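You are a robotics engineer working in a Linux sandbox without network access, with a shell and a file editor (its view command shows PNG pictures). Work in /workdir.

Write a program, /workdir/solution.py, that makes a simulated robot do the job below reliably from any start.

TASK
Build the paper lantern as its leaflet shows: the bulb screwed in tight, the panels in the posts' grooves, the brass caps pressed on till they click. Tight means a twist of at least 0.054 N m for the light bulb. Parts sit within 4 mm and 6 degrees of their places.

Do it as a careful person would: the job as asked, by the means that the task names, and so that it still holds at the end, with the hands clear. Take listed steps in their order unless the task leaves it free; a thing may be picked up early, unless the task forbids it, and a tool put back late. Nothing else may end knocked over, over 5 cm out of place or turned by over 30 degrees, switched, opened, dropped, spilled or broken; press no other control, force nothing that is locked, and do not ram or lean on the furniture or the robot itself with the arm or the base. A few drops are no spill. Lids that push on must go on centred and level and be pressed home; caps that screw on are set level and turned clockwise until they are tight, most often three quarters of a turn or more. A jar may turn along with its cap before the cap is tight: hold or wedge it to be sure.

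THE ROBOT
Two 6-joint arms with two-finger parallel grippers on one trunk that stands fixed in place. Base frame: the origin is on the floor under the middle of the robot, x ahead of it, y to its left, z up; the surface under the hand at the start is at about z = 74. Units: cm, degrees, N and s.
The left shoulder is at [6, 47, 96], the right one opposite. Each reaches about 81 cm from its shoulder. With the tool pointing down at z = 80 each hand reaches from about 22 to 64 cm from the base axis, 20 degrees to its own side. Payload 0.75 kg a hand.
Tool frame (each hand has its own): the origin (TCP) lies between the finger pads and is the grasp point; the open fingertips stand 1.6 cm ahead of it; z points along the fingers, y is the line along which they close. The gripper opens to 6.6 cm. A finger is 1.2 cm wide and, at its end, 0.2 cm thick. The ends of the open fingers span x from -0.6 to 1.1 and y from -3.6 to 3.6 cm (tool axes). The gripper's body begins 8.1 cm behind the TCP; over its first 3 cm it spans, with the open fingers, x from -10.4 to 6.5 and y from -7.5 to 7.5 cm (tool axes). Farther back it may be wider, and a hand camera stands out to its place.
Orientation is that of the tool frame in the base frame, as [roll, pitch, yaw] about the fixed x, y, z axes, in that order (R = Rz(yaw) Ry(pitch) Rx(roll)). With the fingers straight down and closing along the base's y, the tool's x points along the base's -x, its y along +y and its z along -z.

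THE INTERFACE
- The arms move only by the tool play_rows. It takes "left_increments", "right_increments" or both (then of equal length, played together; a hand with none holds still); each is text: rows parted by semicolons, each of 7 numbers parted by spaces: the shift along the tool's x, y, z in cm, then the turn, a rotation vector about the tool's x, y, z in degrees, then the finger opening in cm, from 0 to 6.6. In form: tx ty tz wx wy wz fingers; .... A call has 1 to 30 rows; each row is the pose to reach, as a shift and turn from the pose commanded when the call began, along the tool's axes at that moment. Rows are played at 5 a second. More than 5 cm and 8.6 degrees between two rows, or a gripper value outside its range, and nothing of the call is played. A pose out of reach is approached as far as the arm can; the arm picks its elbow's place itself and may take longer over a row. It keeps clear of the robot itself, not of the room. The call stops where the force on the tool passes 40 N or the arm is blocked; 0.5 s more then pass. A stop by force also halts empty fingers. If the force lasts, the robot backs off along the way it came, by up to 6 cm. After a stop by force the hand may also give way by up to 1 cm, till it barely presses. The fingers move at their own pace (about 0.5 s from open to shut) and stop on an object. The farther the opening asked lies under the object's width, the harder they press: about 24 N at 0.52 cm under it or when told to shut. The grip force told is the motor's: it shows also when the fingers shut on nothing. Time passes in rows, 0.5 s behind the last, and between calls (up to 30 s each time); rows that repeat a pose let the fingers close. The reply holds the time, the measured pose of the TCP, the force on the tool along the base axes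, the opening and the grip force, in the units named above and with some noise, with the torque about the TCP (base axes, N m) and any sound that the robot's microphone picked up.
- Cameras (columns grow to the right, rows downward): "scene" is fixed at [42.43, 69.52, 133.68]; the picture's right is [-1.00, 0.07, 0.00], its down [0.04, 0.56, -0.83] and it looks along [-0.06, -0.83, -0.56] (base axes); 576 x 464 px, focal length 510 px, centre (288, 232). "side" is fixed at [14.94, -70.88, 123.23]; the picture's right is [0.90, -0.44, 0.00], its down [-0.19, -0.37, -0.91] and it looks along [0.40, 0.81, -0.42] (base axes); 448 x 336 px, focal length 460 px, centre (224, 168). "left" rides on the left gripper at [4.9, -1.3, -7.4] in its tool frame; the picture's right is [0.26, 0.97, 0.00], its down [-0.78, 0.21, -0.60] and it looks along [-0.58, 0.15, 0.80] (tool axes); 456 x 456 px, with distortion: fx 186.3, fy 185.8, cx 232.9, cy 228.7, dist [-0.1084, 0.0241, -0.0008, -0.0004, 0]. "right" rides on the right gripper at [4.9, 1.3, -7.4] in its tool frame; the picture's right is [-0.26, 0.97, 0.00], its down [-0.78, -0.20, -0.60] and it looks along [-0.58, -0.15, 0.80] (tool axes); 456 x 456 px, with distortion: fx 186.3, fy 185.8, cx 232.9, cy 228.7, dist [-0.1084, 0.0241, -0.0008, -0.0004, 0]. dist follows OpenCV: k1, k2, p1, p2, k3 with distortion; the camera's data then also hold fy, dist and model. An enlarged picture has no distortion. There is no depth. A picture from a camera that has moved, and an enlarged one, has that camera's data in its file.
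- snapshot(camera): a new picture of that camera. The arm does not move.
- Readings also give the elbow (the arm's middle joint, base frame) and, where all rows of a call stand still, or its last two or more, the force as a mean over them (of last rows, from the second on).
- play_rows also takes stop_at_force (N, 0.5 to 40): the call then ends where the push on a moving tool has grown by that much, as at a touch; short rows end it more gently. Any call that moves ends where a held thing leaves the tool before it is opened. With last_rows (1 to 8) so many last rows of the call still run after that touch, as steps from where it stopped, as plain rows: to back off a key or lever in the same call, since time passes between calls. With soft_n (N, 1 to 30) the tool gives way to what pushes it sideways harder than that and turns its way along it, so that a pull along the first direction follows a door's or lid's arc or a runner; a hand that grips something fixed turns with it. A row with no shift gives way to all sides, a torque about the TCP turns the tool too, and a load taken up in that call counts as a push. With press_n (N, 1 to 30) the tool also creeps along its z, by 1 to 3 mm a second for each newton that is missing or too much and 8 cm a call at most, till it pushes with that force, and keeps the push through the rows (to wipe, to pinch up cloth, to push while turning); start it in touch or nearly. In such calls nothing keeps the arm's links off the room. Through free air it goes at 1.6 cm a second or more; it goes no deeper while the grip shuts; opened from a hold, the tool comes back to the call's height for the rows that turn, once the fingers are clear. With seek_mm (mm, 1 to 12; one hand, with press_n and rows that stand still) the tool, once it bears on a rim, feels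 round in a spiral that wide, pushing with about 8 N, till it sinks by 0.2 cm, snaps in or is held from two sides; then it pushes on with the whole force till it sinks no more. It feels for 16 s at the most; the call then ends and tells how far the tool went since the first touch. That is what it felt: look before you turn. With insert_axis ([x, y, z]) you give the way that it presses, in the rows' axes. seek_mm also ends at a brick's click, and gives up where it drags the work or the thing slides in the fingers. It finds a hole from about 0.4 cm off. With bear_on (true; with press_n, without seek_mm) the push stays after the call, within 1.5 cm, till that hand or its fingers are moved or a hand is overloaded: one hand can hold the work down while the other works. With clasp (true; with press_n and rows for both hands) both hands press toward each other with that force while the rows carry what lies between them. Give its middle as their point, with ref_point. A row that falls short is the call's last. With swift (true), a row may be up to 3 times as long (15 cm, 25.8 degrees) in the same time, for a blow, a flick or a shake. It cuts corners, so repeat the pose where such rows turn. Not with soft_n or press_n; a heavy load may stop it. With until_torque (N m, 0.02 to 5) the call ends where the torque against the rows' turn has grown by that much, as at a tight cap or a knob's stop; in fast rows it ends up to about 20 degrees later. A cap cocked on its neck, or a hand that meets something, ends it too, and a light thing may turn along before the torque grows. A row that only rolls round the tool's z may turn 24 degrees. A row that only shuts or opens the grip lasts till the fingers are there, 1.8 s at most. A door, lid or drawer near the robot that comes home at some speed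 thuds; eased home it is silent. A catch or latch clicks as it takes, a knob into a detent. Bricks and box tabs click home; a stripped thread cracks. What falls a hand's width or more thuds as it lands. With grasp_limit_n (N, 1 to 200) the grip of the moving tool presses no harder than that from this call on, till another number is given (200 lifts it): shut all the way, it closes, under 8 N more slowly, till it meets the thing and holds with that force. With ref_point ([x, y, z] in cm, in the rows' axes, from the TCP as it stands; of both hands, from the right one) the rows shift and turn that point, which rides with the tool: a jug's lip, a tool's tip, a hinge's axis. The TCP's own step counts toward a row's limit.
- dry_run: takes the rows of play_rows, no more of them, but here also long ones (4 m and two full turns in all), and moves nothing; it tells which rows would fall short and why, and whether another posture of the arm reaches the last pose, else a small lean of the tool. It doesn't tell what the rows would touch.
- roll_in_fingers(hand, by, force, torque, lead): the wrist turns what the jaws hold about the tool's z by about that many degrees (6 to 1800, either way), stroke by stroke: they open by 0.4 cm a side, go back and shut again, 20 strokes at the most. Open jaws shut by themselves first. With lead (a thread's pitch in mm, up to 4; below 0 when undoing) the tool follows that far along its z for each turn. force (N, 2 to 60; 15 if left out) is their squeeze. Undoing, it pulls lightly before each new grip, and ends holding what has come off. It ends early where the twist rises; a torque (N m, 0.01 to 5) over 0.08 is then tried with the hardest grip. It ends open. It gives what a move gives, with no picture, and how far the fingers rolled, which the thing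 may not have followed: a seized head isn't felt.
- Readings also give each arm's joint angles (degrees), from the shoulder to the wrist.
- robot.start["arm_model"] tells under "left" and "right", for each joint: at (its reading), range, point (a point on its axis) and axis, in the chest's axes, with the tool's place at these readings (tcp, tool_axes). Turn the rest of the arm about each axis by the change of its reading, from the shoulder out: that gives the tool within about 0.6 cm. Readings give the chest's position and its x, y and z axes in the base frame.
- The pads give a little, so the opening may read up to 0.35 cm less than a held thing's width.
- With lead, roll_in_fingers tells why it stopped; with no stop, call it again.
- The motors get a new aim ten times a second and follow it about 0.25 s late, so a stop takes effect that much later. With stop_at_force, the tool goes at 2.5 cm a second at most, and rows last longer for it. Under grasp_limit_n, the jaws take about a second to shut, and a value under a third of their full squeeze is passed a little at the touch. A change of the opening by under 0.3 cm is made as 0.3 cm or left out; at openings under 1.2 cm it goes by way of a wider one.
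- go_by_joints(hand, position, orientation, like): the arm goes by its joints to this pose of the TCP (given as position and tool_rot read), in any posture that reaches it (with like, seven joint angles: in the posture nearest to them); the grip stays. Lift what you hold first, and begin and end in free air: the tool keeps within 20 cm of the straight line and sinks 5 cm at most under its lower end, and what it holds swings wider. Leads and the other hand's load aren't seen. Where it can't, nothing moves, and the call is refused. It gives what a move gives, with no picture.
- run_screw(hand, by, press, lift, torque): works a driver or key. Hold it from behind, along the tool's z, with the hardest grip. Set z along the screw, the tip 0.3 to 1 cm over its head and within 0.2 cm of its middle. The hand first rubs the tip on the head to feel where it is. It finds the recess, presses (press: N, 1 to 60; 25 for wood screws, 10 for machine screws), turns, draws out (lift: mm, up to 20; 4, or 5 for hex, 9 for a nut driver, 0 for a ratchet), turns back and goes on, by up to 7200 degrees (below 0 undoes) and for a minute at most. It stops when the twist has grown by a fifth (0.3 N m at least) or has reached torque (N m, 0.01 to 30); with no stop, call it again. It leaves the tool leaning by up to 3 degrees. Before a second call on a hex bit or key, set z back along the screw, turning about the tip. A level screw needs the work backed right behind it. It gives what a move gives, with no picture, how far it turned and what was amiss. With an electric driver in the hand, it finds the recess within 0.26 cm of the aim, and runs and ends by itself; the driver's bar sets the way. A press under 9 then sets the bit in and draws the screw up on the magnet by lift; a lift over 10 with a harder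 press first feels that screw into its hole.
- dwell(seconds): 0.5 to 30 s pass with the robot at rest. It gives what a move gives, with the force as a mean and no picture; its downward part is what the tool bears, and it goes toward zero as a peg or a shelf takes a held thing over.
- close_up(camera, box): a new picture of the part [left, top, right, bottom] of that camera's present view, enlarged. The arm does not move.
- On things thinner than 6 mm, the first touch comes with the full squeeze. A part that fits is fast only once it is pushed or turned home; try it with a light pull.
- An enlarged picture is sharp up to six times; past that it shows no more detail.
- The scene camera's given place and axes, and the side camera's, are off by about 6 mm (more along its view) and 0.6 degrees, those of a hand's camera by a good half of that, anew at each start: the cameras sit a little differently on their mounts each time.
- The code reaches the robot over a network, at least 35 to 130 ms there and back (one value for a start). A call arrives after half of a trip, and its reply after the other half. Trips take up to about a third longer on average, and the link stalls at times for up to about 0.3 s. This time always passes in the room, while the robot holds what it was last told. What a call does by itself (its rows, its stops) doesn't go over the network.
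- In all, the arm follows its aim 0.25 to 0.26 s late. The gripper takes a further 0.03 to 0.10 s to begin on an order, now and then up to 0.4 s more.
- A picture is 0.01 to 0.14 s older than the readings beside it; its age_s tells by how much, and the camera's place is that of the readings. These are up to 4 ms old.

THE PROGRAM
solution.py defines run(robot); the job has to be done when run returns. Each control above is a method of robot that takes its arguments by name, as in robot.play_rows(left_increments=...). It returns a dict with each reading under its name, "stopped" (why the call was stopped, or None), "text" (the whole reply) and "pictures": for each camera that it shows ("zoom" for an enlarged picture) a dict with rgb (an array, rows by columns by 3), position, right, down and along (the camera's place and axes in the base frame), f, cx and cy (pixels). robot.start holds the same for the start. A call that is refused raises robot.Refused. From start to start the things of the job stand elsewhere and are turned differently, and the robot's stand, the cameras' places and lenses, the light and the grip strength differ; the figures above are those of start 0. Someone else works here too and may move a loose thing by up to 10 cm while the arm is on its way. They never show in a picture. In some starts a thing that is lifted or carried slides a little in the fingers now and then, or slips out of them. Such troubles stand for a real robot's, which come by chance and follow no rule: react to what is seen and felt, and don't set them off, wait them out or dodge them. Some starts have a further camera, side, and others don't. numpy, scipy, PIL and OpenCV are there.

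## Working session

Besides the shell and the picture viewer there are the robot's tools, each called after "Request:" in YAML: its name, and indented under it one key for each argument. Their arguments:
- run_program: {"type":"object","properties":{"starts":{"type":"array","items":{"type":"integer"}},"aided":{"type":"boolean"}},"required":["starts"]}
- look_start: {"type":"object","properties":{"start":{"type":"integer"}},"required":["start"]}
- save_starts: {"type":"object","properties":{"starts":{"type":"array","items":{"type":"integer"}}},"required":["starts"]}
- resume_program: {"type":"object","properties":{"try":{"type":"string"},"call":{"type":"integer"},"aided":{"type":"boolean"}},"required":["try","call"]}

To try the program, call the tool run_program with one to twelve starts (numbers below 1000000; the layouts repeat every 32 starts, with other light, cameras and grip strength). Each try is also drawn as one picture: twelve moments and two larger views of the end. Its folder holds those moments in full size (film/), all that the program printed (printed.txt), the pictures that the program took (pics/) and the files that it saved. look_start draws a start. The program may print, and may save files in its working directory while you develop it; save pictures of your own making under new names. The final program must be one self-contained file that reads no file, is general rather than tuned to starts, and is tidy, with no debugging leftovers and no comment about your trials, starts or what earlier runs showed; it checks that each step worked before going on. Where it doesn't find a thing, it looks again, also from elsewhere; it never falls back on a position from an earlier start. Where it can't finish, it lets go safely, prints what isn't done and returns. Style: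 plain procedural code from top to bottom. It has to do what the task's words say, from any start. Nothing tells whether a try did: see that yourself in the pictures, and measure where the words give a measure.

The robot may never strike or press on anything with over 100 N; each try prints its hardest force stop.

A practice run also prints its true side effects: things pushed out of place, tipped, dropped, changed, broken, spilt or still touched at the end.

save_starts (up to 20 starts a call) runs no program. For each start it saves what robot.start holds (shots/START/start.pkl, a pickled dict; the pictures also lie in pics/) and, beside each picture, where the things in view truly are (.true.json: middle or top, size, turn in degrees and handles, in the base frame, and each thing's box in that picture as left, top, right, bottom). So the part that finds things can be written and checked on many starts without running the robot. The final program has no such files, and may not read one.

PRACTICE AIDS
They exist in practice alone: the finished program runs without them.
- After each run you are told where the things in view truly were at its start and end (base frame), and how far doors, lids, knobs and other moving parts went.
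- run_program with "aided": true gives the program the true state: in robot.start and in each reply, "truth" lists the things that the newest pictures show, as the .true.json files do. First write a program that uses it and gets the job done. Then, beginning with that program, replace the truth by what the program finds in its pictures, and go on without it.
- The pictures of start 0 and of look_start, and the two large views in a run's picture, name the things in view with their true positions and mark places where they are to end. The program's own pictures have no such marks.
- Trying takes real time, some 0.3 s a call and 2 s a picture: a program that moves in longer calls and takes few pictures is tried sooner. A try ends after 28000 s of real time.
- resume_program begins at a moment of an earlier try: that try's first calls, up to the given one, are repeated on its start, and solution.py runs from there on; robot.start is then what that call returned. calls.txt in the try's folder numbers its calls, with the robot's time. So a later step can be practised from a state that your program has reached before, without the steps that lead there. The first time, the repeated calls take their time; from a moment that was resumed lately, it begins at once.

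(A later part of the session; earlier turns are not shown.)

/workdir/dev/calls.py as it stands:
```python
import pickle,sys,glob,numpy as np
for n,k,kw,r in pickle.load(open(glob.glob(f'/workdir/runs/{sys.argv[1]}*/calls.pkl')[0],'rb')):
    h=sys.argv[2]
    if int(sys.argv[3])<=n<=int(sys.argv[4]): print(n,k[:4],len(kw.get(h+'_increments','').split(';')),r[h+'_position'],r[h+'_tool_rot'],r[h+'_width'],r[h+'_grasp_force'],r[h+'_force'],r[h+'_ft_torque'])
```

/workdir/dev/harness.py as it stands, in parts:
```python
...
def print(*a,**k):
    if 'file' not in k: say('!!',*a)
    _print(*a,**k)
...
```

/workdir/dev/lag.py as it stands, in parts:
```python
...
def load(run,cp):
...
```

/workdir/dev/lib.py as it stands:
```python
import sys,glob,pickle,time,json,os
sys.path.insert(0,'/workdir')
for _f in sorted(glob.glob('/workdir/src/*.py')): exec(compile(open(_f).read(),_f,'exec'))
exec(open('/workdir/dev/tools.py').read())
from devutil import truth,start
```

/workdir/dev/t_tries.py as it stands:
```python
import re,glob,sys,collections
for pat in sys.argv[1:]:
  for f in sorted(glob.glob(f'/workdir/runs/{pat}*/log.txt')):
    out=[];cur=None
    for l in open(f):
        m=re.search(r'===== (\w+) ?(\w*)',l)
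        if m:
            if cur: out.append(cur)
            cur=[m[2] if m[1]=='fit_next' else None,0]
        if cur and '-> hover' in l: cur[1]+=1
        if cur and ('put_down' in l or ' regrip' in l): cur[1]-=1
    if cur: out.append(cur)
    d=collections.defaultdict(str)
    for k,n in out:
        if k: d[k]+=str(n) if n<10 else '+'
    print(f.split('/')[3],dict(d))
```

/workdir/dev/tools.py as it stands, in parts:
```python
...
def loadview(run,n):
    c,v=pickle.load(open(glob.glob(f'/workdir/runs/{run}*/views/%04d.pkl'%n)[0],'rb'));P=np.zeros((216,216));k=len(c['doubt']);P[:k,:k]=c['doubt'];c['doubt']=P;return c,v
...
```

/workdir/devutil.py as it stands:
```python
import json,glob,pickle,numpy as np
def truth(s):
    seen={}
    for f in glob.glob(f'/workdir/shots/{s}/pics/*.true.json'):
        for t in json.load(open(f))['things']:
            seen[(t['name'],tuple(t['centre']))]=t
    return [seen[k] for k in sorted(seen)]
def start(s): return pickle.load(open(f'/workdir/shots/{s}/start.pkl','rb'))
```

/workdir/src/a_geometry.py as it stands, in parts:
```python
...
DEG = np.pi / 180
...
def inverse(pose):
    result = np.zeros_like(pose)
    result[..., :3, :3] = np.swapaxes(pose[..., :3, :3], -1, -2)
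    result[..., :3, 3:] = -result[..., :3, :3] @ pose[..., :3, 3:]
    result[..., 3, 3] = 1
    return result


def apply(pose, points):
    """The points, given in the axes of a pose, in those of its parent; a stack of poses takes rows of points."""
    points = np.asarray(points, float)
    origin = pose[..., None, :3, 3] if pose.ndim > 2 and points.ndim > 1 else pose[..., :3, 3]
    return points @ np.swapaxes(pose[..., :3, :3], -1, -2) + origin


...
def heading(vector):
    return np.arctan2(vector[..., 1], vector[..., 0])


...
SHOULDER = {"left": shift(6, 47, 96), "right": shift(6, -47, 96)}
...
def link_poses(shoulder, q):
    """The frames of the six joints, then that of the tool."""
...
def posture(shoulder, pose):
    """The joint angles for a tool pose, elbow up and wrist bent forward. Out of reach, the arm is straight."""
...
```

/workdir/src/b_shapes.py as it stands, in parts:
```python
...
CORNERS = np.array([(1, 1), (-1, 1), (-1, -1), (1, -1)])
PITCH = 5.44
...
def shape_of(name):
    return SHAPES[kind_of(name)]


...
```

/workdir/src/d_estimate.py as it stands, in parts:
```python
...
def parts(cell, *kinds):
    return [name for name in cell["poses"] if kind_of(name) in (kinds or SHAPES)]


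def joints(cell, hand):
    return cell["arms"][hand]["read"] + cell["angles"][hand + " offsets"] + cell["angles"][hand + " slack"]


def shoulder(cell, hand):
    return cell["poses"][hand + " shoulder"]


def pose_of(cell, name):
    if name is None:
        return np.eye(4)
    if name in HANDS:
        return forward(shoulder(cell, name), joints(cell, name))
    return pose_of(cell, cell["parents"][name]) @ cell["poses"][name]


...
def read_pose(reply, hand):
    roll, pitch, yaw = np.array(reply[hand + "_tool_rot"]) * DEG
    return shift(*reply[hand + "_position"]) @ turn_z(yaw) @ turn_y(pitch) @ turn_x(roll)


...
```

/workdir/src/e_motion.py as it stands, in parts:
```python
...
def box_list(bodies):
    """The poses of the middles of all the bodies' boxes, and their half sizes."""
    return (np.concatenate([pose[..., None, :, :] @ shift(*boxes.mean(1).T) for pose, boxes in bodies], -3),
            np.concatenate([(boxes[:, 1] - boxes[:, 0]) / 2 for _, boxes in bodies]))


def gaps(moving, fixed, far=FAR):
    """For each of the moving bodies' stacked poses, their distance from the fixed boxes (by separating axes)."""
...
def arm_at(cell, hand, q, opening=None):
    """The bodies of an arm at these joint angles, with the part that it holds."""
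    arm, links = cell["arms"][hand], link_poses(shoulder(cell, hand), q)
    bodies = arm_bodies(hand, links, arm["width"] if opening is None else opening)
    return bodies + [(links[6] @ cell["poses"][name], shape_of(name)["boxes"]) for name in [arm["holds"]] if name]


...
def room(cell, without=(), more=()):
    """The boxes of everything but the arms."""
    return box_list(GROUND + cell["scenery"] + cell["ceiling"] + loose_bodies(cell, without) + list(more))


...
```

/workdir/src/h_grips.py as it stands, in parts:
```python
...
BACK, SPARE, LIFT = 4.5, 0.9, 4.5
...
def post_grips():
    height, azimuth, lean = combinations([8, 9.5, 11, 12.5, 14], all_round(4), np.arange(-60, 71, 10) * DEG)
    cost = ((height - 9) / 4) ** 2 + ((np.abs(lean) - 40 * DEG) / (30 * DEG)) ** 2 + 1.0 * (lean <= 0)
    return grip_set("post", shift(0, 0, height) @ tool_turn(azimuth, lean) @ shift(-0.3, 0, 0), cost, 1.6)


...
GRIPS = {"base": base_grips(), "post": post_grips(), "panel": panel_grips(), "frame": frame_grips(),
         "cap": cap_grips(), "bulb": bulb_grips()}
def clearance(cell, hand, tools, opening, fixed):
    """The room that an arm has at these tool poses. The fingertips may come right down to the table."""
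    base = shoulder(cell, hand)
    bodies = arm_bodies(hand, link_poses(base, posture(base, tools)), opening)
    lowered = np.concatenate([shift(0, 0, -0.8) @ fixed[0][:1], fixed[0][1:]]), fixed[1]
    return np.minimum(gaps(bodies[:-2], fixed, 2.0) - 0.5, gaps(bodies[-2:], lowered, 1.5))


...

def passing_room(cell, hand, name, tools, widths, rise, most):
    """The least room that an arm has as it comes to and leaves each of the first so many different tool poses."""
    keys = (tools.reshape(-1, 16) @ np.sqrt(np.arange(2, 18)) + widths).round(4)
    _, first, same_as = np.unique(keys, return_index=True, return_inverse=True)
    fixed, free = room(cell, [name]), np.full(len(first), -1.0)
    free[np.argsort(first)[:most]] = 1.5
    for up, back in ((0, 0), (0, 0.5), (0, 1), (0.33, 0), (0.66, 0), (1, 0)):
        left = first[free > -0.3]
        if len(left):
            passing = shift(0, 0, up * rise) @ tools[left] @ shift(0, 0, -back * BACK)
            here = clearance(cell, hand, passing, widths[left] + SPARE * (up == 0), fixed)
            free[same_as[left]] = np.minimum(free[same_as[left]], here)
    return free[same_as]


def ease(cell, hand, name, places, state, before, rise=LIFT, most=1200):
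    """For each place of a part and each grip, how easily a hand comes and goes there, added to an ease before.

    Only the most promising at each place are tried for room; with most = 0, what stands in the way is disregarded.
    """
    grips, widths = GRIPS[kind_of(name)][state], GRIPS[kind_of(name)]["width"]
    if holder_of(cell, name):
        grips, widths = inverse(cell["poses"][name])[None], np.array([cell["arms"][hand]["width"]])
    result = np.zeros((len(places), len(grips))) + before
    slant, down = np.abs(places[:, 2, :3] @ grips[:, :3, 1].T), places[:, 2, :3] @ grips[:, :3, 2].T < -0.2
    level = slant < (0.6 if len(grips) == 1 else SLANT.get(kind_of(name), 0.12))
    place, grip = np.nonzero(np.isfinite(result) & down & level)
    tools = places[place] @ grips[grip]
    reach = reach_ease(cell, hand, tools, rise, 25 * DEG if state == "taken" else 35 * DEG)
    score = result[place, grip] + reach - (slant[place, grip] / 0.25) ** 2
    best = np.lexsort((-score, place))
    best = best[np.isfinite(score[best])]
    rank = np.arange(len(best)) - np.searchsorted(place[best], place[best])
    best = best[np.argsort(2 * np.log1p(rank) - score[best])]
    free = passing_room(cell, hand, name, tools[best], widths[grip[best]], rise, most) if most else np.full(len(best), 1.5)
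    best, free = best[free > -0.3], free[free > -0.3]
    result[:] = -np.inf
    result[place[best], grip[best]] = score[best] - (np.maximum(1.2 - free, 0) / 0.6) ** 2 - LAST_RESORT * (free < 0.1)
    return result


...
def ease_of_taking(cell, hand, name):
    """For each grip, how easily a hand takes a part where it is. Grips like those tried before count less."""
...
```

View /workdir/runs/035_start69/film.png

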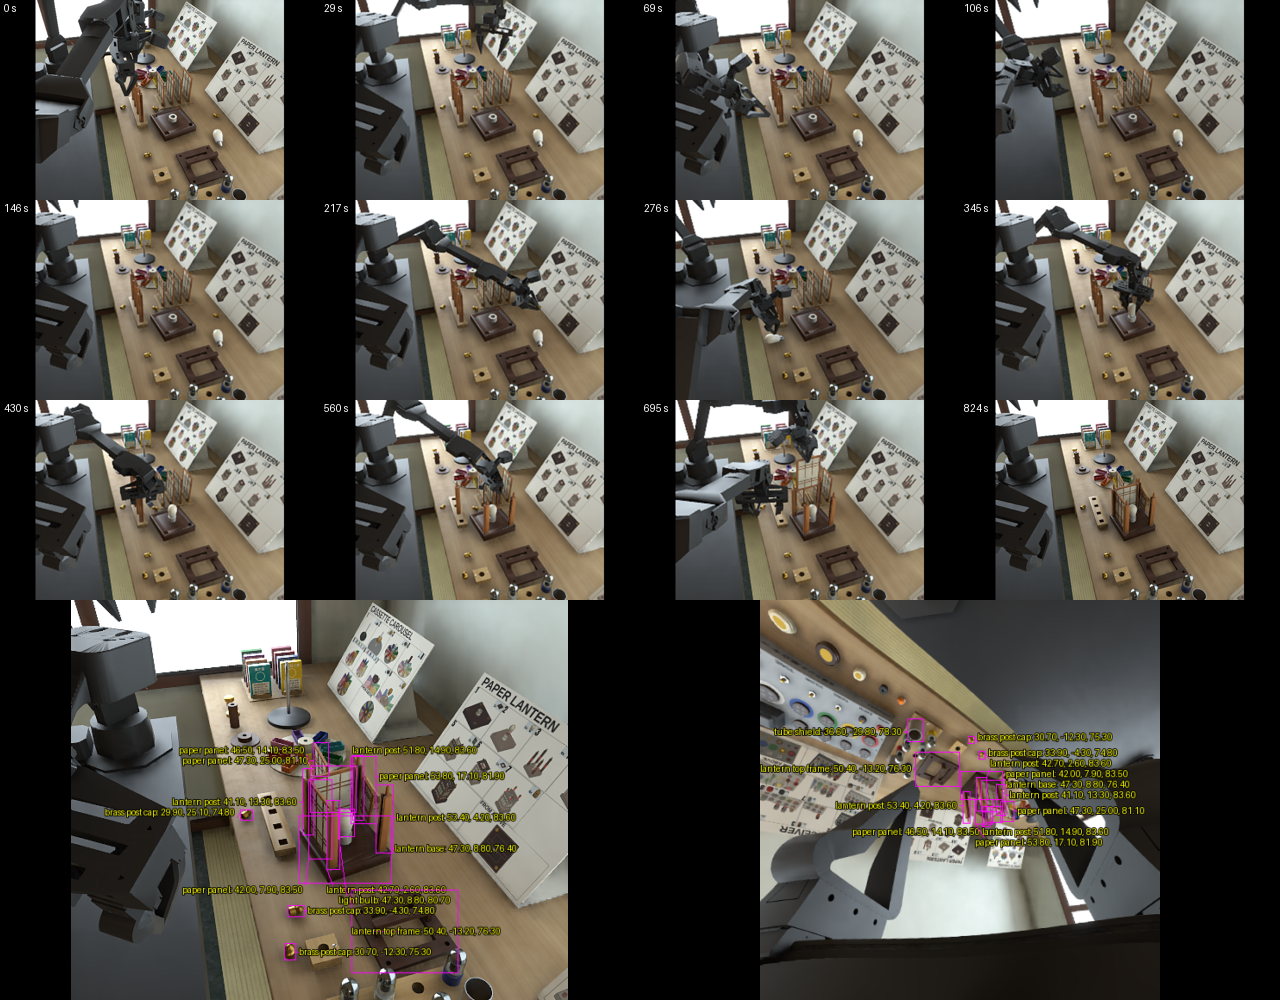

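```bash
cd /workdir && python3 dev/calls.py 035_start69 left 392 399; ./vw 035_start69 3 420 393 400 402 404 409 418; awk '/^\[446 /{p=1} p' runs/035_start73/log.txt | awk '!/   see /||/REJECTED|WIDER/' | head -90 | cut -c1-190
```

```text
392 play 17 [54.76, 26.41, 90.32] [-172.5, -37.8, -98.9] 2.68 0.0 [-7.2, 0.3, 0.3] [0.12, -0.15, 0.11]
394 play 2 [54.94, 25.4, 89.16] [-171.9, -37.7, -99.3] 2.68 0.1 [-2.1, 1.1, 2.1] [0.09, 0.1, -0.16]
395 play 3 [54.86, 23.84, 87.0] [-172.4, -37.6, -99.0] 2.68 0.1 [-7.2, 1.3, 1.5] [0.03, 0.12, -0.15]
396 play 3 [55.0, 23.81, 86.98] [-172.1, -37.6, -99.3] 0.4 27.8 [-8.7, 2.7, 0.8] [0.01, -0.01, 0.11]
397 play 7 [54.85, 23.77, 91.35] [-172.5, -37.6, -98.9] 0.0 21.5 [2.9, -0.2, -0.2] [-0.05, 0.11, -0.05]
398 go_b 1 [54.84, 23.79, 91.34] [-172.5, -37.6, -98.9] 0.0 21.9 [0.3, 0.6, -1.9] [-0.08, -0.07, 0.07]
[446 799s]   -> is_seated cap 3 2 True mm [ 0.2 -1.   3.3] deg [-0.1  1.9 30.1]
[446 799s] CHECKPOINT fit_next 11
[446 799s] ===== press_caps
[446 799s]   -> pressing_pose right opening 0.75 x [-0.87 -0.5  -0.  ] y [-0.5   0.87  0.  ] z [ 0.  0. -1.]
[452 810s]   press tips mm [-0.4 -0.1 -0.5] [ 38.68 -35.    94.15] F [ 0.01  0.05 -1.5 ] read [1.  1.  5.3] w 0.77 0.80
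[453 811s]    reply play_rows heard: snap
[453 811s]   press tips mm [ 0.4 -1.   0.4] [ 38.76 -35.1   94.25] F [-0. -0. -5.] read [-2.5 -0.5  9.2] w 0.64 0.00
[454 812s]   press tips mm [0.9 0.3 1.9] [ 38.81 -34.97  94.4 ] F [0. 0. 0.] read [ 1.4  1.1 -1.9] w 0.65 0.00
[459 819s]   -> cap_gap cap 3 gap mm -0.00 sd 0.023 snaps 1
[459 819s] CHECKPOINT press_caps 11
[459 819s] ===== fit_next cap
[459 819s] pick_up right cap 1 lean 31 az 96 at [-0.97  0.    1.52] [ 41.14 -10.74  74.82] yaw -69.5 tilt 90.9
[466 833s]    reply play_rows the right forearm leant on something, up to 7 N
[467 834s]    reply play_rows the right forearm leant on something, up to 7 N
[471 838s]   -> line_up None sd 0.123 mm [ 409.6 -110.4  788.9] deg [ 64.8  71.6 -66.9]
[471 838s]   -> pick_up width 1.57
[471 838s] put_down right [ 59.51 -14.11  74.91] yaw -120.0 tilt 90.0
[473 843s]   -> line_up None sd 0.150 mm [ 596.6 -142.1  793.3] deg [ 90.6  52.6 -90.4]
[474 845s]   -> hover mm [ 1.3 -0.8  1.5] deg [ 0.  -0.4 -0.3]
[475 846s]   -> ease_in mm [-0.8 -0.5  0.7] deg [ 0.  -0.  -0.1] F [-0. -0. -1.] read [-6.8 -4.4  7. ]
[475 846s] let_go right cap 1 [ 59.43 -14.14  74.98] yaw -120.0 tilt 90.0 lean 31 az 60
[478 849s] pick_up right cap 1 lean 39 az 60 at [-0.92  0.    1.68] [ 59.33 -14.06  74.91] yaw -120.1 tilt 89.5
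[487 859s]   -> line_up None sd 0.141 mm [ 587.6 -136.7  790.8] deg [ 89.1  52.8 -88.1]
[487 859s]   -> pick_up width 1.59
[487 859s] put_down right [ 61.03 -12.61  74.91] yaw -120.0 tilt 90.0
[489 863s]   -> line_up None sd 0.147 mm [ 610.  -126.5  793.2] deg [ 90.5  52.2 -91.4]
[490 864s]   -> hover mm [ 0.5 -1.   0.1] deg [-0.  -0.3 -0.4]
[491 865s]   -> ease_in mm [-0.6  0.1 -0.5] deg [-0.3  0.2  0.3] F [-0. -0. -1.] read [-5.8 -2.7  5.8]
[491 865s] let_go right cap 1 [ 61.06 -12.57  74.97] yaw -119.7 tilt 90.2 lean 40 az 59
[494 868s] pick_up right cap 1 lean 39 az 58 at [-0.92  0.    1.68] [ 61.09 -12.69  74.91] yaw -121.1 tilt 89.5
[501 875s]   -> line_up None sd 0.142 mm [ 608.8 -125.7  792.1] deg [ 90.9  51.2 -89.1]
[501 875s]   -> pick_up width 1.59
[503 882s]    see 503 right frame q0.11 n439 s4 REJECTED [ 0.12 -0.34  0.04] [-0.1  0.   0.9]
[504 882s]    see 504 scene frame q0.12 n1001 s3 REJECTED [-0.16 -0.21  0.  ] [0. 0. 1.]
[505 882s]    see 505 side frame q0.22 n699 s1 REJECTED [-0.14 -0.08 -0.  ] [-0.1 -0.   0.4]
[506 882s]    see 506 left frame q0.24 n295 s4 REJECTED [-0.04 -0.14 -0.01] [-0.  -0.   1.9]
[507 882s]    see 507 scene frame q0.13 n999 s4 REJECTED [-0.16 -0.3  -0.  ] [ 0.  -0.   0.9]
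[508 882s]    see 508 right frame q0.11 n431 s2 REJECTED [-0.17 -0.11  0.05] [-0.1  0.   0.2]
[509 882s]    see 509 side frame q0.23 n696 s4 REJECTED [-0.23 -0.1  -0.  ] [-0.  -0.1  1.4]
[509 882s]   -> line_up frame sd 0.228 mm [55.2 56.2 38. ] deg [ -0.2   0.1 179.6]
[510 887s]   -> hover mm [ 0.4 -0.9  0.3] deg [-0.1 -0.2  0.3]
[511 888s]   -> ease_in mm [-1.  -3.1 -2.7] deg [-0.3  0.5 -0.6] F [-0.  -0.  -1.5] read [-0.1  0.5  2.3]
[512 888s]    see 512 scene frame q0.26 n952 s22 REJECTED [-0.27 -0.08  0.  ] [-0.   0.1  6.4]
[513 888s]    see 513 right frame q0.17 n450 s9 REJECTED [-0.15  0.08  0.01] [-0.   0.1  4.1]
[514 888s]    see 514 side frame q0.27 n683 s9 REJECTED [-0.28 -0.13  0.  ] [-0.  -0.2  3.3]
[514 888s]    see 514 side cap 1 q0.20 n18 s1 REJECTED [ 0.01 -0.01  0.02] [ 0.1 -0.1 -0.1]
[515 888s]    see 515 left frame q0.39 n300 s34 REJECTED [-0.56 -0.03  0.  ] [-0.1 -0.3  7.1]
[516 888s]    see 516 scene frame q0.26 n951 s22 REJECTED [-0.27 -0.08  0.  ] [-0.   0.1  6.4]
[517 888s]    see 517 right frame q0.14 n450 s6 REJECTED [-0.13  0.04  0.01] [0.  0.  3.5]
[518 888s]    see 518 side frame q0.28 n697 s11 REJECTED [ 0.12 -0.13  0.  ] [ 0.  -0.2  4.1]
[518 888s]    see 518 side cap 1 q0.23 n17 s0 REJECTED [ 0.01 -0.01  0.01] [ 0.1 -0.1 -0. ]
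[518 888s]   -> line_up frame sd 0.323 mm [55.4 57.7 12. ] deg [ -0.8  -0.9 178.9]
[518 888s] let_go right cap 1 [ 28.21 -31.85  91.55] yaw -19.4 tilt 0.8 lean -50 az -20
[521 895s]    see 521 right frame q0.13 n599 s4 REJECTED [-0.37 -0.03  0.03] [0.  0.1 1.7]
[521 895s]   -> is_seated cap 1 1 True mm [-2.4 -0.1  2.2] deg [ -1.3  -0.  -89.8]
[521 895s] CHECKPOINT fit_next 12
[521 895s] ===== press_caps
[521 895s]   -> pressing_pose right opening 0.75 x [-0.71 -0.71 -0.  ] y [-0.71  0.71  0.  ] z [ 0.  0. -1.]
[527 906s]   press tips mm [-0.4 -1.  -0.2] [ 28.27 -31.91  93.98] F [-0.01  0.03 -1.5 ] read [-0.2  0.1 18.1] w 0.76 14.80
[528 908s]   press tips mm [-0.4 -0.9 -0.8] [ 28.27 -31.9   93.92] F [-0. -0. -5.] read [0.1 0.3 0. ] w 0.97 3.90
[529 908s]   press tips mm [-1.4 -2.2 -1.7] [ 28.19 -31.97  93.83] F [-0. -0. -8.] read [-0.9 -0.3 14.2] w 0.83 14.90
[530 909s]   press tips mm [-1.9 -2.9 -1.8] [ 28.22 -31.93  93.82] F [ -0.  -0. -11.] read [-4.5 -3.5 15.1] w 0.83 15.10
[531 910s]   press tips mm [-2.3 -3.8 -1.6] [ 28.24 -31.94  93.84] F [ -0.  -0. -14.] read [-2. -3. 20.] w 0.83 15.70
[532 911s]   press tips mm [-2.3 -3.9 -1.6] [ 28.28 -31.86  93.83] F [ -0.  -0. -17.] read [-5.7 -4.7 20.7] w 0.83 15.90
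[533 912s]   press tips mm [-2.5 -4.2 -1.6] [ 28.28 -31.86  93.83] F [ -0.  -0. -20.] read [-2.2 -2.5 24.7] w 0.83 15.70
[534 912s]   press tips mm [-2.5 -4.8 -1.7] [ 28.3  -31.88  93.83] F [ -0.  -0. -23.] read [-3.  -2.4 26.5] w 0.83 15.50
[535 913s]   press tips mm [-2.5 -5.3 -1.8] [ 28.3  -31.88  93.82] F [ -0.  -0. -26.] read [-4.5 -3.6 29.9] w 0.83 14.70
[536 914s]   press tips mm [-2.6 -5.6 -1.9] [ 28.29 -31.87  93.81] F [ -0.  -0. -29.] read [-5.8 -4.1 35.1] w 0.83 15.20
[537 915s]   press tips mm [-2.6 -6.  -2. ] [ 28.3  -31.86  93.8 ] F [ -0.  -0. -32.] read [-7.2 -5.4 36.9] w 0.82 15.00
[538 916s]    reply play_rows stopped in row 4 (right hand): the held thing left the tool; the commanded pose is now the measured one
[539 917s]   press tips mm [0.1 0.3 1.5] [ 28.32 -31.78  94.15] F [0. 0. 0.] read [1.8 2.1 0.2] w 0.82 0.00
[543 922s]    see 543 right frame q0.23 n400 s4 REJECTED [-0.03 -0.3   0.13] [-0.2  0.1  1.7]
[543 922s]    see 543 right cap 3 q0.36 n42 s3 REJECTED [-0.25 -0.02  0.22] [-0.2 -1.  -0.7]
[545 924s]    see 545 right frame q0.38 n648 s28 REJECTED [ 0.61 -0.15 -0.02] [0.2 0.3 6.4]
[547 929s]    see 547 right frame q0.20 n666 s8 REJECTED [0.04 0.09 0.06] [0.2 0.6 0.8]
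[547 929s]    see 547 right cap 3 q0.24 n29 s3 REJECTED [-0.15  0.12 -0.11] [ 0.   0.1 -0.5]
[547 929s]   -> cap_gap cap 3 gap mm 2.13 sd 0.105 snaps 1
[548 929s]    see 548 right frame q0.21 n664 s6 REJECTED [0.01 0.13 0.07] [0.2 0.6 0.9]
[549 929s]    see 549 side frame q0.20 n666 s4 REJECTED [-0.08 -0.14 -0.01] [0.3 0.  0.3]
[549 929s]    see 549 side cap 1 q0.29 n52 s1 REJECTED [-0.04 -0.02 -0.03] [ 0.4 -0.4 -0. ]
[550 929s]    see 550 scene frame q0.08 n1029 s1 REJECTED [-0.06 -0.05  0.  ] [ 0.   0.1 -0.1]
[550 929s]   -> cap_gap cap 1 gap mm -0.15 sd 0.063 snaps 1
[550 929s]   -> pressing_pose right opening 0.65 x [-0.71 -0.71 -0.  ] y [-0.71  0.71  0.  ] z [ 0.  0. -1.]
[552 938s]    see 552 right cap 3 q0.13 n160 s0 REJECTED [-0.03  0.1  -0.01] [ 0.1 -0.1 -0.8]
[553 938s]    see 553 scene cap 3 q0.16 n78 s3 REJECTED [0.25 0.16 0.05] [ 0.4 -0.1  0.1]
[553 938s] lose cap 3
[553 938s] !! Trouble: cap 3 is not where it was.
[553 938s]   -> pressing_pose right opening 0.68 x [-0.87 -0.5  -0.  ] y [-0.5   0.87  0.  ] z [ 0.  0. -1.]
[559 945s]   press tips mm [ 0.4 -0.2  0.5] [ 28.36 -31.81  94.01] F [ 0.   -0.02 -1.5 ] read [-0.4  0.7  7.8] w 0.65 1.60
[560 946s]   press tips mm [-0.2  0.3 -0.2] [ 28.3  -31.76  93.94] F [-0. -0. -5.] read [ 1.8  1.6 11.8] w 0.70 3.30
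```

View /tmp/m.png

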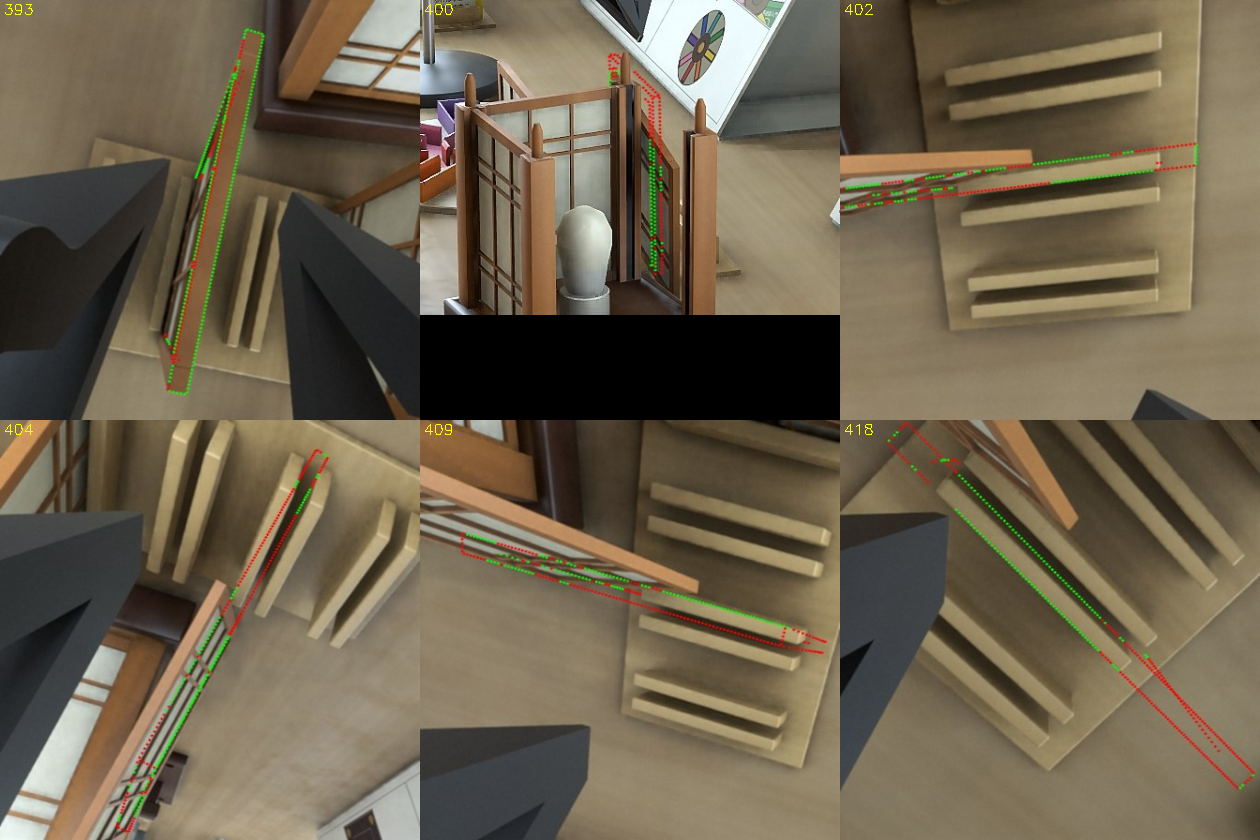

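```bash
cd /workdir && grep -n "def arm_bodies" -B32 -A16 src/b_shapes.py | cut -c1-200; cat dev/t_path.py | cut -c1-220; python3 dev/calls.py 035_start73 right 460 471; grep -h "leant" runs/0[23]*/log.txt | cut -c1-150
```

```text
127-
128-def shape_of(name):
129-    return SHAPES[kind_of(name)]
130-
131-
132-# ---------------------------------------------------------------- the shape of an arm
133-
134-FINGER_TIP = 1.55
135-TIPS = np.array([0.3, 0, FINGER_TIP])
136-HAND_BODY = np.array([((-2.5, -7.5, -11.2), (3.2, 7.5, -8.1)), ((-3, -3, -18), (3.5, 3, -11.2)),
137-                      ((-10.8, -2.6, -15), (-2.5, 2.6, -9))])
138-CAMERA_STALK = np.array([((3.2, 0.1, -10), (6.3, 2.5, -6.3))])
139-ARM_LINKS = {1: [((-2.5, -3.5, 0), (2.5, 3.5, 30)), ((-2.5, -3.5, 27), (9, 3.5, 33))],
140-             2: [((-2.6, -3.3, 0), (2.6, 3.3, 30))], 4: [((-2.8, -3, -2.5), (2.8, 3, 4))]}
141-
142-
143-def mirrored(boxes):
144-    return np.sort(boxes * (1, -1, 1), axis=1)
145-
146-
147-def finger_bodies(tool, opening, slices=(0, 0.5, 1.2, 2.4, 4.2, 9.7)):
148-    """Both fingers as steps: they widen and thicken from the tip back."""
149-    finger = np.array([((-0.3 - 0.31 * taper, 0, FINGER_TIP - back),
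150-                        (0.9 + 0.34 * taper, 0.2 + 0.33 * taper, FINGER_TIP - front))
151-                       for front, back, taper in zip(slices, slices[1:], np.minimum(slices[1:], 6.6))])
152-    return [(tool @ shift(0, opening / 2, 0), finger), (tool @ shift(0, -opening / 2, 0), mirrored(finger))]
153-
154-
155-def body_boxes(hand):
156-    return np.concatenate([HAND_BODY, CAMERA_STALK if hand == "right" else mirrored(CAMERA_STALK)])
157-
158-
159:def arm_bodies(hand, links, opening):
160-    """The arm as bodies: each a pose with the boxes that it carries."""
161-    return ([(links[k], np.array(boxes, float)) for k, boxes in ARM_LINKS.items()]
162-            + [(links[6], body_boxes(hand))] + finger_bodies(links[6], opening))
# t_path.py RUN view call hand : clearance of each body along a call's rows
exec(open('/workdir/dev/lib.py').read())
run,v,n,h=sys.argv[1],int(sys.argv[2]),int(sys.argv[3]),sys.argv[4]
cell,view=pickle.load(open(glob.glob(f'/workdir/runs/{run}*/views/%04d.pkl'%v)[0],'rb'))
calls={c[0]:c for c in pickle.load(open(glob.glob(f'/workdir/runs/{run}*/calls.pkl')[0],'rb'))}
arm=cell['arms'][h];T=forward(SHOULDER[h],arm['aim']);q0=joints(cell,h)
rows=np.array([[float(x) for x in r.split()] for r in calls[n][2][h+'_increments'].split(';')])
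for k,r in enumerate(rows):
    P=T@from_twist(r[:6]*(1,1,1,DEG,DEG,DEG));q=posture(SHOULDER[h],P)-arm['aim']+q0
    B=arm_at(cell,h,q[None]);best=[]
    for name in parts(cell):
        if holder_of(cell,name): continue
        fx=box_list([(pose_of(cell,name),shape_of(name)['boxes'])])
        g=[gaps([b],fx)[0] for b in B];best.append((round(min(g),1),name,int(np.argmin(g))))
    print(k,forward(shoulder(cell,h),q)[:3,3].round(1),(q/DEG).round(),sorted(best)[:2])
460 play 19 [42.68, -14.7, 79.6] [-175.3, 29.8, -79.7] 4.3 0.0 [4.8, 0.3, 5.2] [-0.19, 0.36, 0.37]
462 play 3 [42.91, -14.2, 78.24] [-175.0, 29.6, -79.6] 4.3 0.0 [0.6, -2.7, 4.7] [-0.17, 0.35, 0.51]
463 play 1 [42.86, -14.1, 78.11] [-174.9, 30.0, -80.0] 4.3 0.0 [9.8, -0.1, 5.2] [-0.43, 0.55, 0.75]
464 play 1 [42.73, -14.08, 78.04] [-175.0, 29.8, -79.6] 4.3 0.1 [9.5, 0.2, 4.6] [-0.36, 0.24, 0.65]
465 play 1 [41.69, -13.34, 77.93] [-176.3, 29.8, -80.0] 4.3 0.1 [5.7, -0.5, 4.7] [-0.33, -0.03, 0.36]
466 play 3 [41.23, -11.4, 75.84] [-176.8, 30.4, -80.4] 4.3 0.1 [-3.0, -2.2, 5.6] [-0.03, 0.17, 0.15]
467 play 1 [41.47, -11.57, 75.68] [-176.4, 30.2, -80.2] 4.3 0.1 [-2.6, -1.2, 8.1] [0.01, 0.05, 0.12]
468 play 1 [41.48, -11.57, 75.68] [-176.3, 30.2, -80.1] 4.3 0.0 [-1.3, -1.6, 7.2] [-0.02, 0.0, -0.03]
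469 play 3 [41.51, -11.65, 75.65] [-176.3, 30.2, -80.2] 1.58 32.6 [-1.3, -1.1, 9.0] [0.02, 0.24, 0.09]
470 play 7 [41.22, -11.72, 79.65] [-177.0, 30.0, -80.8] 1.57 33.0 [3.4, 2.7, -5.7] [-0.01, -0.19, -0.05]
[466 833s]    reply play_rows the right forearm leant on something, up to 7 N
[467 834s]    reply play_rows the right forearm leant on something, up to 7 N
```

```bash
cd /workdir && cat > /tmp/t4.py <<'E'
exec(open('/workdir/dev/lib.py').read())
cell,v=loadview('035_start73',461)
calls={c[0]:c for c in pickle.load(open('/workdir/runs/035_start73/calls.pkl','rb'))}
h='right'
print('base',pose_of(cell,'base')[:3,3],heading(pose_of(cell,'base')[:3,0])/DEG, 'take',ease_of_taking(cell,h,'cap 1').max(), cell['angles']['right offsets']/DEG, shoulder(cell,h)[:3,3])
for n in (460,462,463,465,466,467):
    cell['arms'][h]['read']=posture(SHOULDER[h],read_pose(calls[n][3],h));q=joints(cell,h)
    B=arm_at(cell,h,q[None]);best=[]
    for name in parts(cell):
        fx=box_list([(pose_of(cell,name),shape_of(name)['boxes'])])
        g=[gaps([b],fx)[0] for b in B[:-2]];best.append((round(float(min(g)),1),name,int(np.argmin(g))))
    L=link_poses(shoulder(cell,h),q)
    print(n,(q/DEG).round(),sorted(best)[:3],'wrist',L[4][:3,3],'elbow',L[2][:3,3])
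    fr=pose_of(cell,'frame')
    print('    handle ends in forearm axes',apply(inverse(L[2])@fr,[(5.74,0,4.63),(-5.74,0,4.63)]).round(1).tolist(),'in tool',apply(inverse(L[6])@fr,[(5.74,0,4.63),(-5.74,0,4.63)]).round(1).tolist())
    C=np.c_[6.7*CORNERS,np.ones(4)];P=np.c_[PITCH*CORNERS,np.full(4,2.1)]
    for lab,pts in(('corners',C),('pins',P)):
        a=apply(inverse(L[3])@fr,pts);k=np.argmin(np.linalg.norm(a,axis=1));print('   ',lab,'in fore',a[k].round(1),'in tool',apply(inverse(L[6])@fr,pts)[k].round(1))
E
python3 /tmp/t4.py; ./vw 035_start73 2 620 505 504
```

```text
base [ 35.24 -28.13  73.99] 71.1082365005525 take -0.33217299085471785 [-0.2   0.09 -0.52  0.53  1.99  3.01] [  6.21 -47.38  96.15]
460 [ 31.  33. 100.  45.  40. -98.] [(-2.8, 'frame', 3), (-2.0, 'post 1', 3), (-1.8, 'panel 2', 3)] wrist [ 43.32 -25.18  97.08] elbow [ 24.75 -36.35 117.83]
    handle ends in forearm axes [[9.9, 6.0, 22.7], [4.7, -2.7, 28.1]] in tool [[0.8, 13.6, -18.2], [4.9, 3.1, -20.5]]
    corners in fore [ 3.  -1.8  4.7] in tool [  1.9  -0.5 -14.4]
    pins in fore [ 3.5 -2.   2.7] in tool [  1.8   1.2 -15.7]
462 [ 31.  36.  99.  46.  39. -99.] [(-2.9, 'frame', 3), (-2.0, 'post 1', 3), (-1.3, 'panel 2', 3)] wrist [ 43.45 -24.64  95.74] elbow [ 25.37 -35.74 116.95]
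    handle ends in forearm axes [[9.4, 5.7, 21.7], [4.1, -3.1, 26.9]] in tool [[0.5, 13.7, -19.7], [4.6, 3.3, -22.0]]
    corners in fore [ 2.2 -1.6  3.5] in tool [  1.6  -0.3 -15.8]
    pins in fore [ 2.6 -1.8  1.5] in tool [  1.6   1.4 -17.1]
463 [  32.   36.   99.   47.   38. -100.] [(-3.0, 'frame', 3), (-2.1, 'post 1', 3), (-1.4, 'panel 2', 3)] wrist [ 43.32 -24.66  95.54] elbow [ 25.39 -35.69 116.91]
    handle ends in forearm axes [[9.2, 5.6, 21.7], [3.9, -3.1, 26.9]] in tool [[0.5, 13.6, -20.0], [4.5, 3.1, -22.2]]
    corners in fore [ 1.9 -1.4  3.5] in tool [  1.5  -0.4 -16. ]
    pins in fore [ 2.4 -1.7  1.5] in tool [  1.5   1.2 -17.3]
465 [ 33.  36. 100.  46.  39. -99.] [(-2.6, 'frame', 3), (-1.6, 'post 1', 3), (-1.2, 'panel 2', 3)] wrist [ 42.62 -23.76  95.43] elbow [ 25.08 -35.2  116.91]
    handle ends in forearm axes [[9.0, 4.8, 21.9], [3.8, -4.1, 26.8]] in tool [[1.3, 13.0, -20.2], [5.3, 2.5, -22.7]]
    corners in fore [ 1.  -2.1  3.5] in tool [  2.3  -1.1 -16.6]
    pins in fore [ 1.5 -2.3  1.5] in tool [  2.3   0.6 -17.9]
466 [ 35.  40.  97.  49.  37. -99.] [(-1.4, 'frame', 2), (-0.9, 'post 1', 1), (-0.7, 'panel 2', 3)] wrist [ 42.3  -21.97  93.24] elbow [ 25.73 -33.7  115.32]
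    handle ends in forearm axes [[8.2, 3.6, 20.1], [3.1, -5.6, 24.7]] in tool [[1.8, 12.9, -23.0], [5.7, 2.4, -25.5]]
    corners in fore [-1.  -2.5  1.4] in tool [  2.7  -1.3 -19.5]
    pins in fore [-0.5 -2.7 -0.6] in tool [  2.7   0.4 -20.7]
467 [  35.   40.   97.   49.   37. -100.] [(-1.5, 'frame', 2), (-1.0, 'post 1', 1), (-0.8, 'panel 2', 3)] wrist [ 42.42 -22.1   93.11] elbow [ 25.84 -33.74 115.23]
    handle ends in forearm axes [[8.1, 3.8, 20.0], [3.0, -5.4, 24.6]] in tool [[1.6, 13.0, -23.1], [5.5, 2.5, -25.6]]
    corners in fore [-0.9 -2.3  1.3] in tool [  2.5  -1.1 -19.5]
    pins in fore [-0.4 -2.6 -0.7] in tool [  2.5   0.5 -20.7]
```

View /workdir/runs/035_start73/film.png

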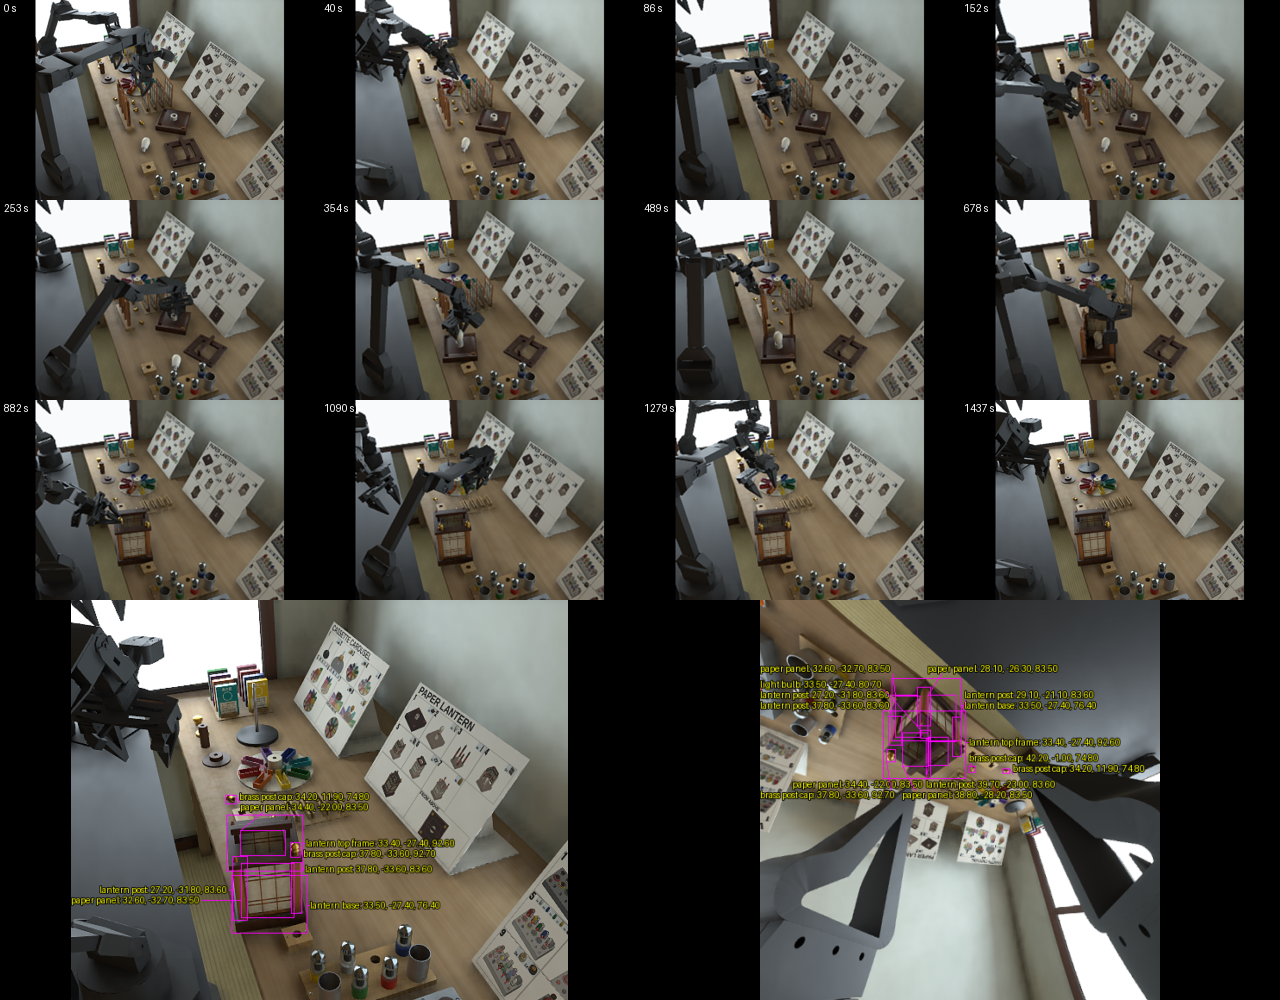

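```bash
cd /workdir && cat > /tmp/t5.py <<'E'
exec(open('/workdir/dev/lib.py').read())
n,l,cell=pickle.load(open('/workdir/runs/035_start73/cp_0459.pkl','rb'))
h='right';G=GRIPS['cap']
for rnd in (4,8):
    exec(open('/workdir/src/h_grips.py').read().split('def passing_room')[1].split('def ease(')[0].replace('round(4)','round(%d)'%rnd).join(['def passing_room','']))
    e=ease_of_taking(cell,h,'cap 1');ok=np.flatnonzero(np.isfinite(e));T=pose_of(cell,'cap 1')@G['taken'][ok]
    c=clearance(cell,h,T,G['width'][ok]+SPARE,room(cell,['cap 1']))
    print(rnd,len(ok),'accepted; truly blocked:',[(int(k),round(e[k],2),round(x,1)) for k,x in zip(ok,c) if x<-.3])
E
python3 /tmp/t5.py
```

```text
4 168 accepted; truly blocked: [(1200, np.float64(-0.93), np.float64(-2.3))]
8 167 accepted; truly blocked: []
```

```bash
cd /workdir && for s in 33 75; do echo == $s; grep -n "passed its limit" -B7 -A2 runs/035_start$s/log.txt | grep -v "   see" | cut -c1-190; done; python3 dev/t_tries.py 035 | cut -c1-200
```

```text
== 33
206-[119 252s] let_go right base [ 45.67 -13.38  74.07] yaw 0.7 tilt 0.2 lean -1 az 60
208-[122 254s]   -> slide_base [ 45.63 -13.41  74.03] yaw 0.5 tilt 0.1
209-[122 254s] CHECKPOINT set_base 0
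210-[122 254s] ===== fit_next bulb
211-[122 254s] pick_up right bulb lean -30 az 67 at [-0.15  0.    4.42] [ 33.16 -33.55  74.82] yaw -107.9 tilt 79.6
213:[126 267s]    reply play_rows stopped in row 6 (right hand): the force on the tool passed its limit at 54 N (the readings are from after the stop); the commanded pose is now the measured
214:[128 269s]    reply play_rows stopped in row 3 (right hand): the force on the tool passed its limit at 50 N (the readings are from after the stop); the commanded pose is now the measured
215:[130 272s]    reply play_rows stopped in row 2 (right hand): the force on the tool passed its limit at 59 N (the readings are from after the stop); the commanded pose is now the measured
217-[134 277s]   -> line_up None sd 0.171 mm [ 332.3 -335.7  790.8] deg [ 70.3  48.4 -81.7]
== 75
743-[615 1120s]   press tips mm [-1.9  3.5 -3.7] [50.81  1.9  93.68] F [ -0.  -0. -11.] read [-5.4  5.3 11.4] w 1.00 4.40
744-[616 1121s]   press tips mm [-2.3  4.8 -3.9] [50.78  1.94 93.65] F [ -0.  -0. -14.] read [-2.4  3.  15.1] w 1.04 4.80
745-[617 1122s]   press tips mm [-3.4  6.5 -4.5] [50.7  2.  93.6] F [ -0.  -0. -17.] read [-5.1  6.1 16.6] w 1.05 5.50
746-[618 1123s]   press tips mm [-3.6  7.  -4.7] [50.76  1.89 93.57] F [ -0.  -0. -20.] read [-6.4  8.  19.2] w 1.09 7.30
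747-[619 1124s]   press tips mm [-4.3  7.8 -5. ] [50.73  1.89 93.54] F [ -0.  -0. -23.] read [-6.9  7.1 21.6] w 1.12 7.70
748-[620 1125s]   press tips mm [-4.8  8.5 -5.3] [50.75  1.87 93.51] F [ -0.  -0. -26.] read [-9.6  9.5 24.5] w 1.16 8.20
749-[621 1127s]   press tips mm [-5.7  9.3 -5.6] [50.71  1.89 93.48] F [ -0.  -0. -29.] read [-11.3  11.9  26.8] w 1.16 17.60
750:[622 1128s]    reply play_rows heard: snap | stopped in row 2 (left hand): the force on the tool passed its limit at 42 N (the readings are from after the stop); the commanded pose is no
751-[623 1129s]   press tips mm [-5.7  9.  -0.7] [50.79  1.77 93.98] F [ -0.  -0. -32.] read [-6.9  7.1 -2.6] w 0.87 8.10
752-[624 1130s]   press tips mm [-0.8 -1.  -1. ] [50.75  1.67 93.94] F [0. 0. 0.] read [ 11.7 -12.3   2.4] w 0.87 0.00
035_start33 {'bulb': '1', 'post': '1111', 'panel': '1111', 'frame': '1', 'cap': '1111'}
035_start67 {'bulb': '1', 'post': '1112', 'panel': '1121', 'frame': '1', 'cap': '1111'}
035_start68 {'bulb': '1', 'post': '1111', 'panel': '1111', 'frame': '1', 'cap': '1111'}
035_start69 {'bulb': '1', 'post': '1134', 'panel': '110'}
035_start71 {'bulb': '1', 'post': '1611', 'panel': '1111', 'frame': '1', 'cap': '1111'}
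035_start73 {'bulb': '1', 'post': '1111', 'panel': '1111', 'frame': '1', 'cap': '11'}
035_start74 {'bulb': '1', 'post': '1211', 'panel': '1111', 'frame': '1', 'cap': '1111'}
035_start75 {'bulb': '1', 'post': '1111', 'panel': '1111', 'frame': '1', 'cap': '1111'}
035_start76 {'bulb': '1', 'post': '1111', 'panel': '1111', 'frame': '1', 'cap': '2111'}
035_start77 {'bulb': '1', 'post': '1211', 'panel': '1111', 'frame': '1', 'cap': '1111'}
035_start78 {'bulb': '2', 'post': '1121', 'panel': '1111', 'frame': '1', 'cap': '1111'}
035_start79 {'bulb': '6', 'post': '1113', 'panel': '1111', 'frame': '1', 'cap': '1121'}
```

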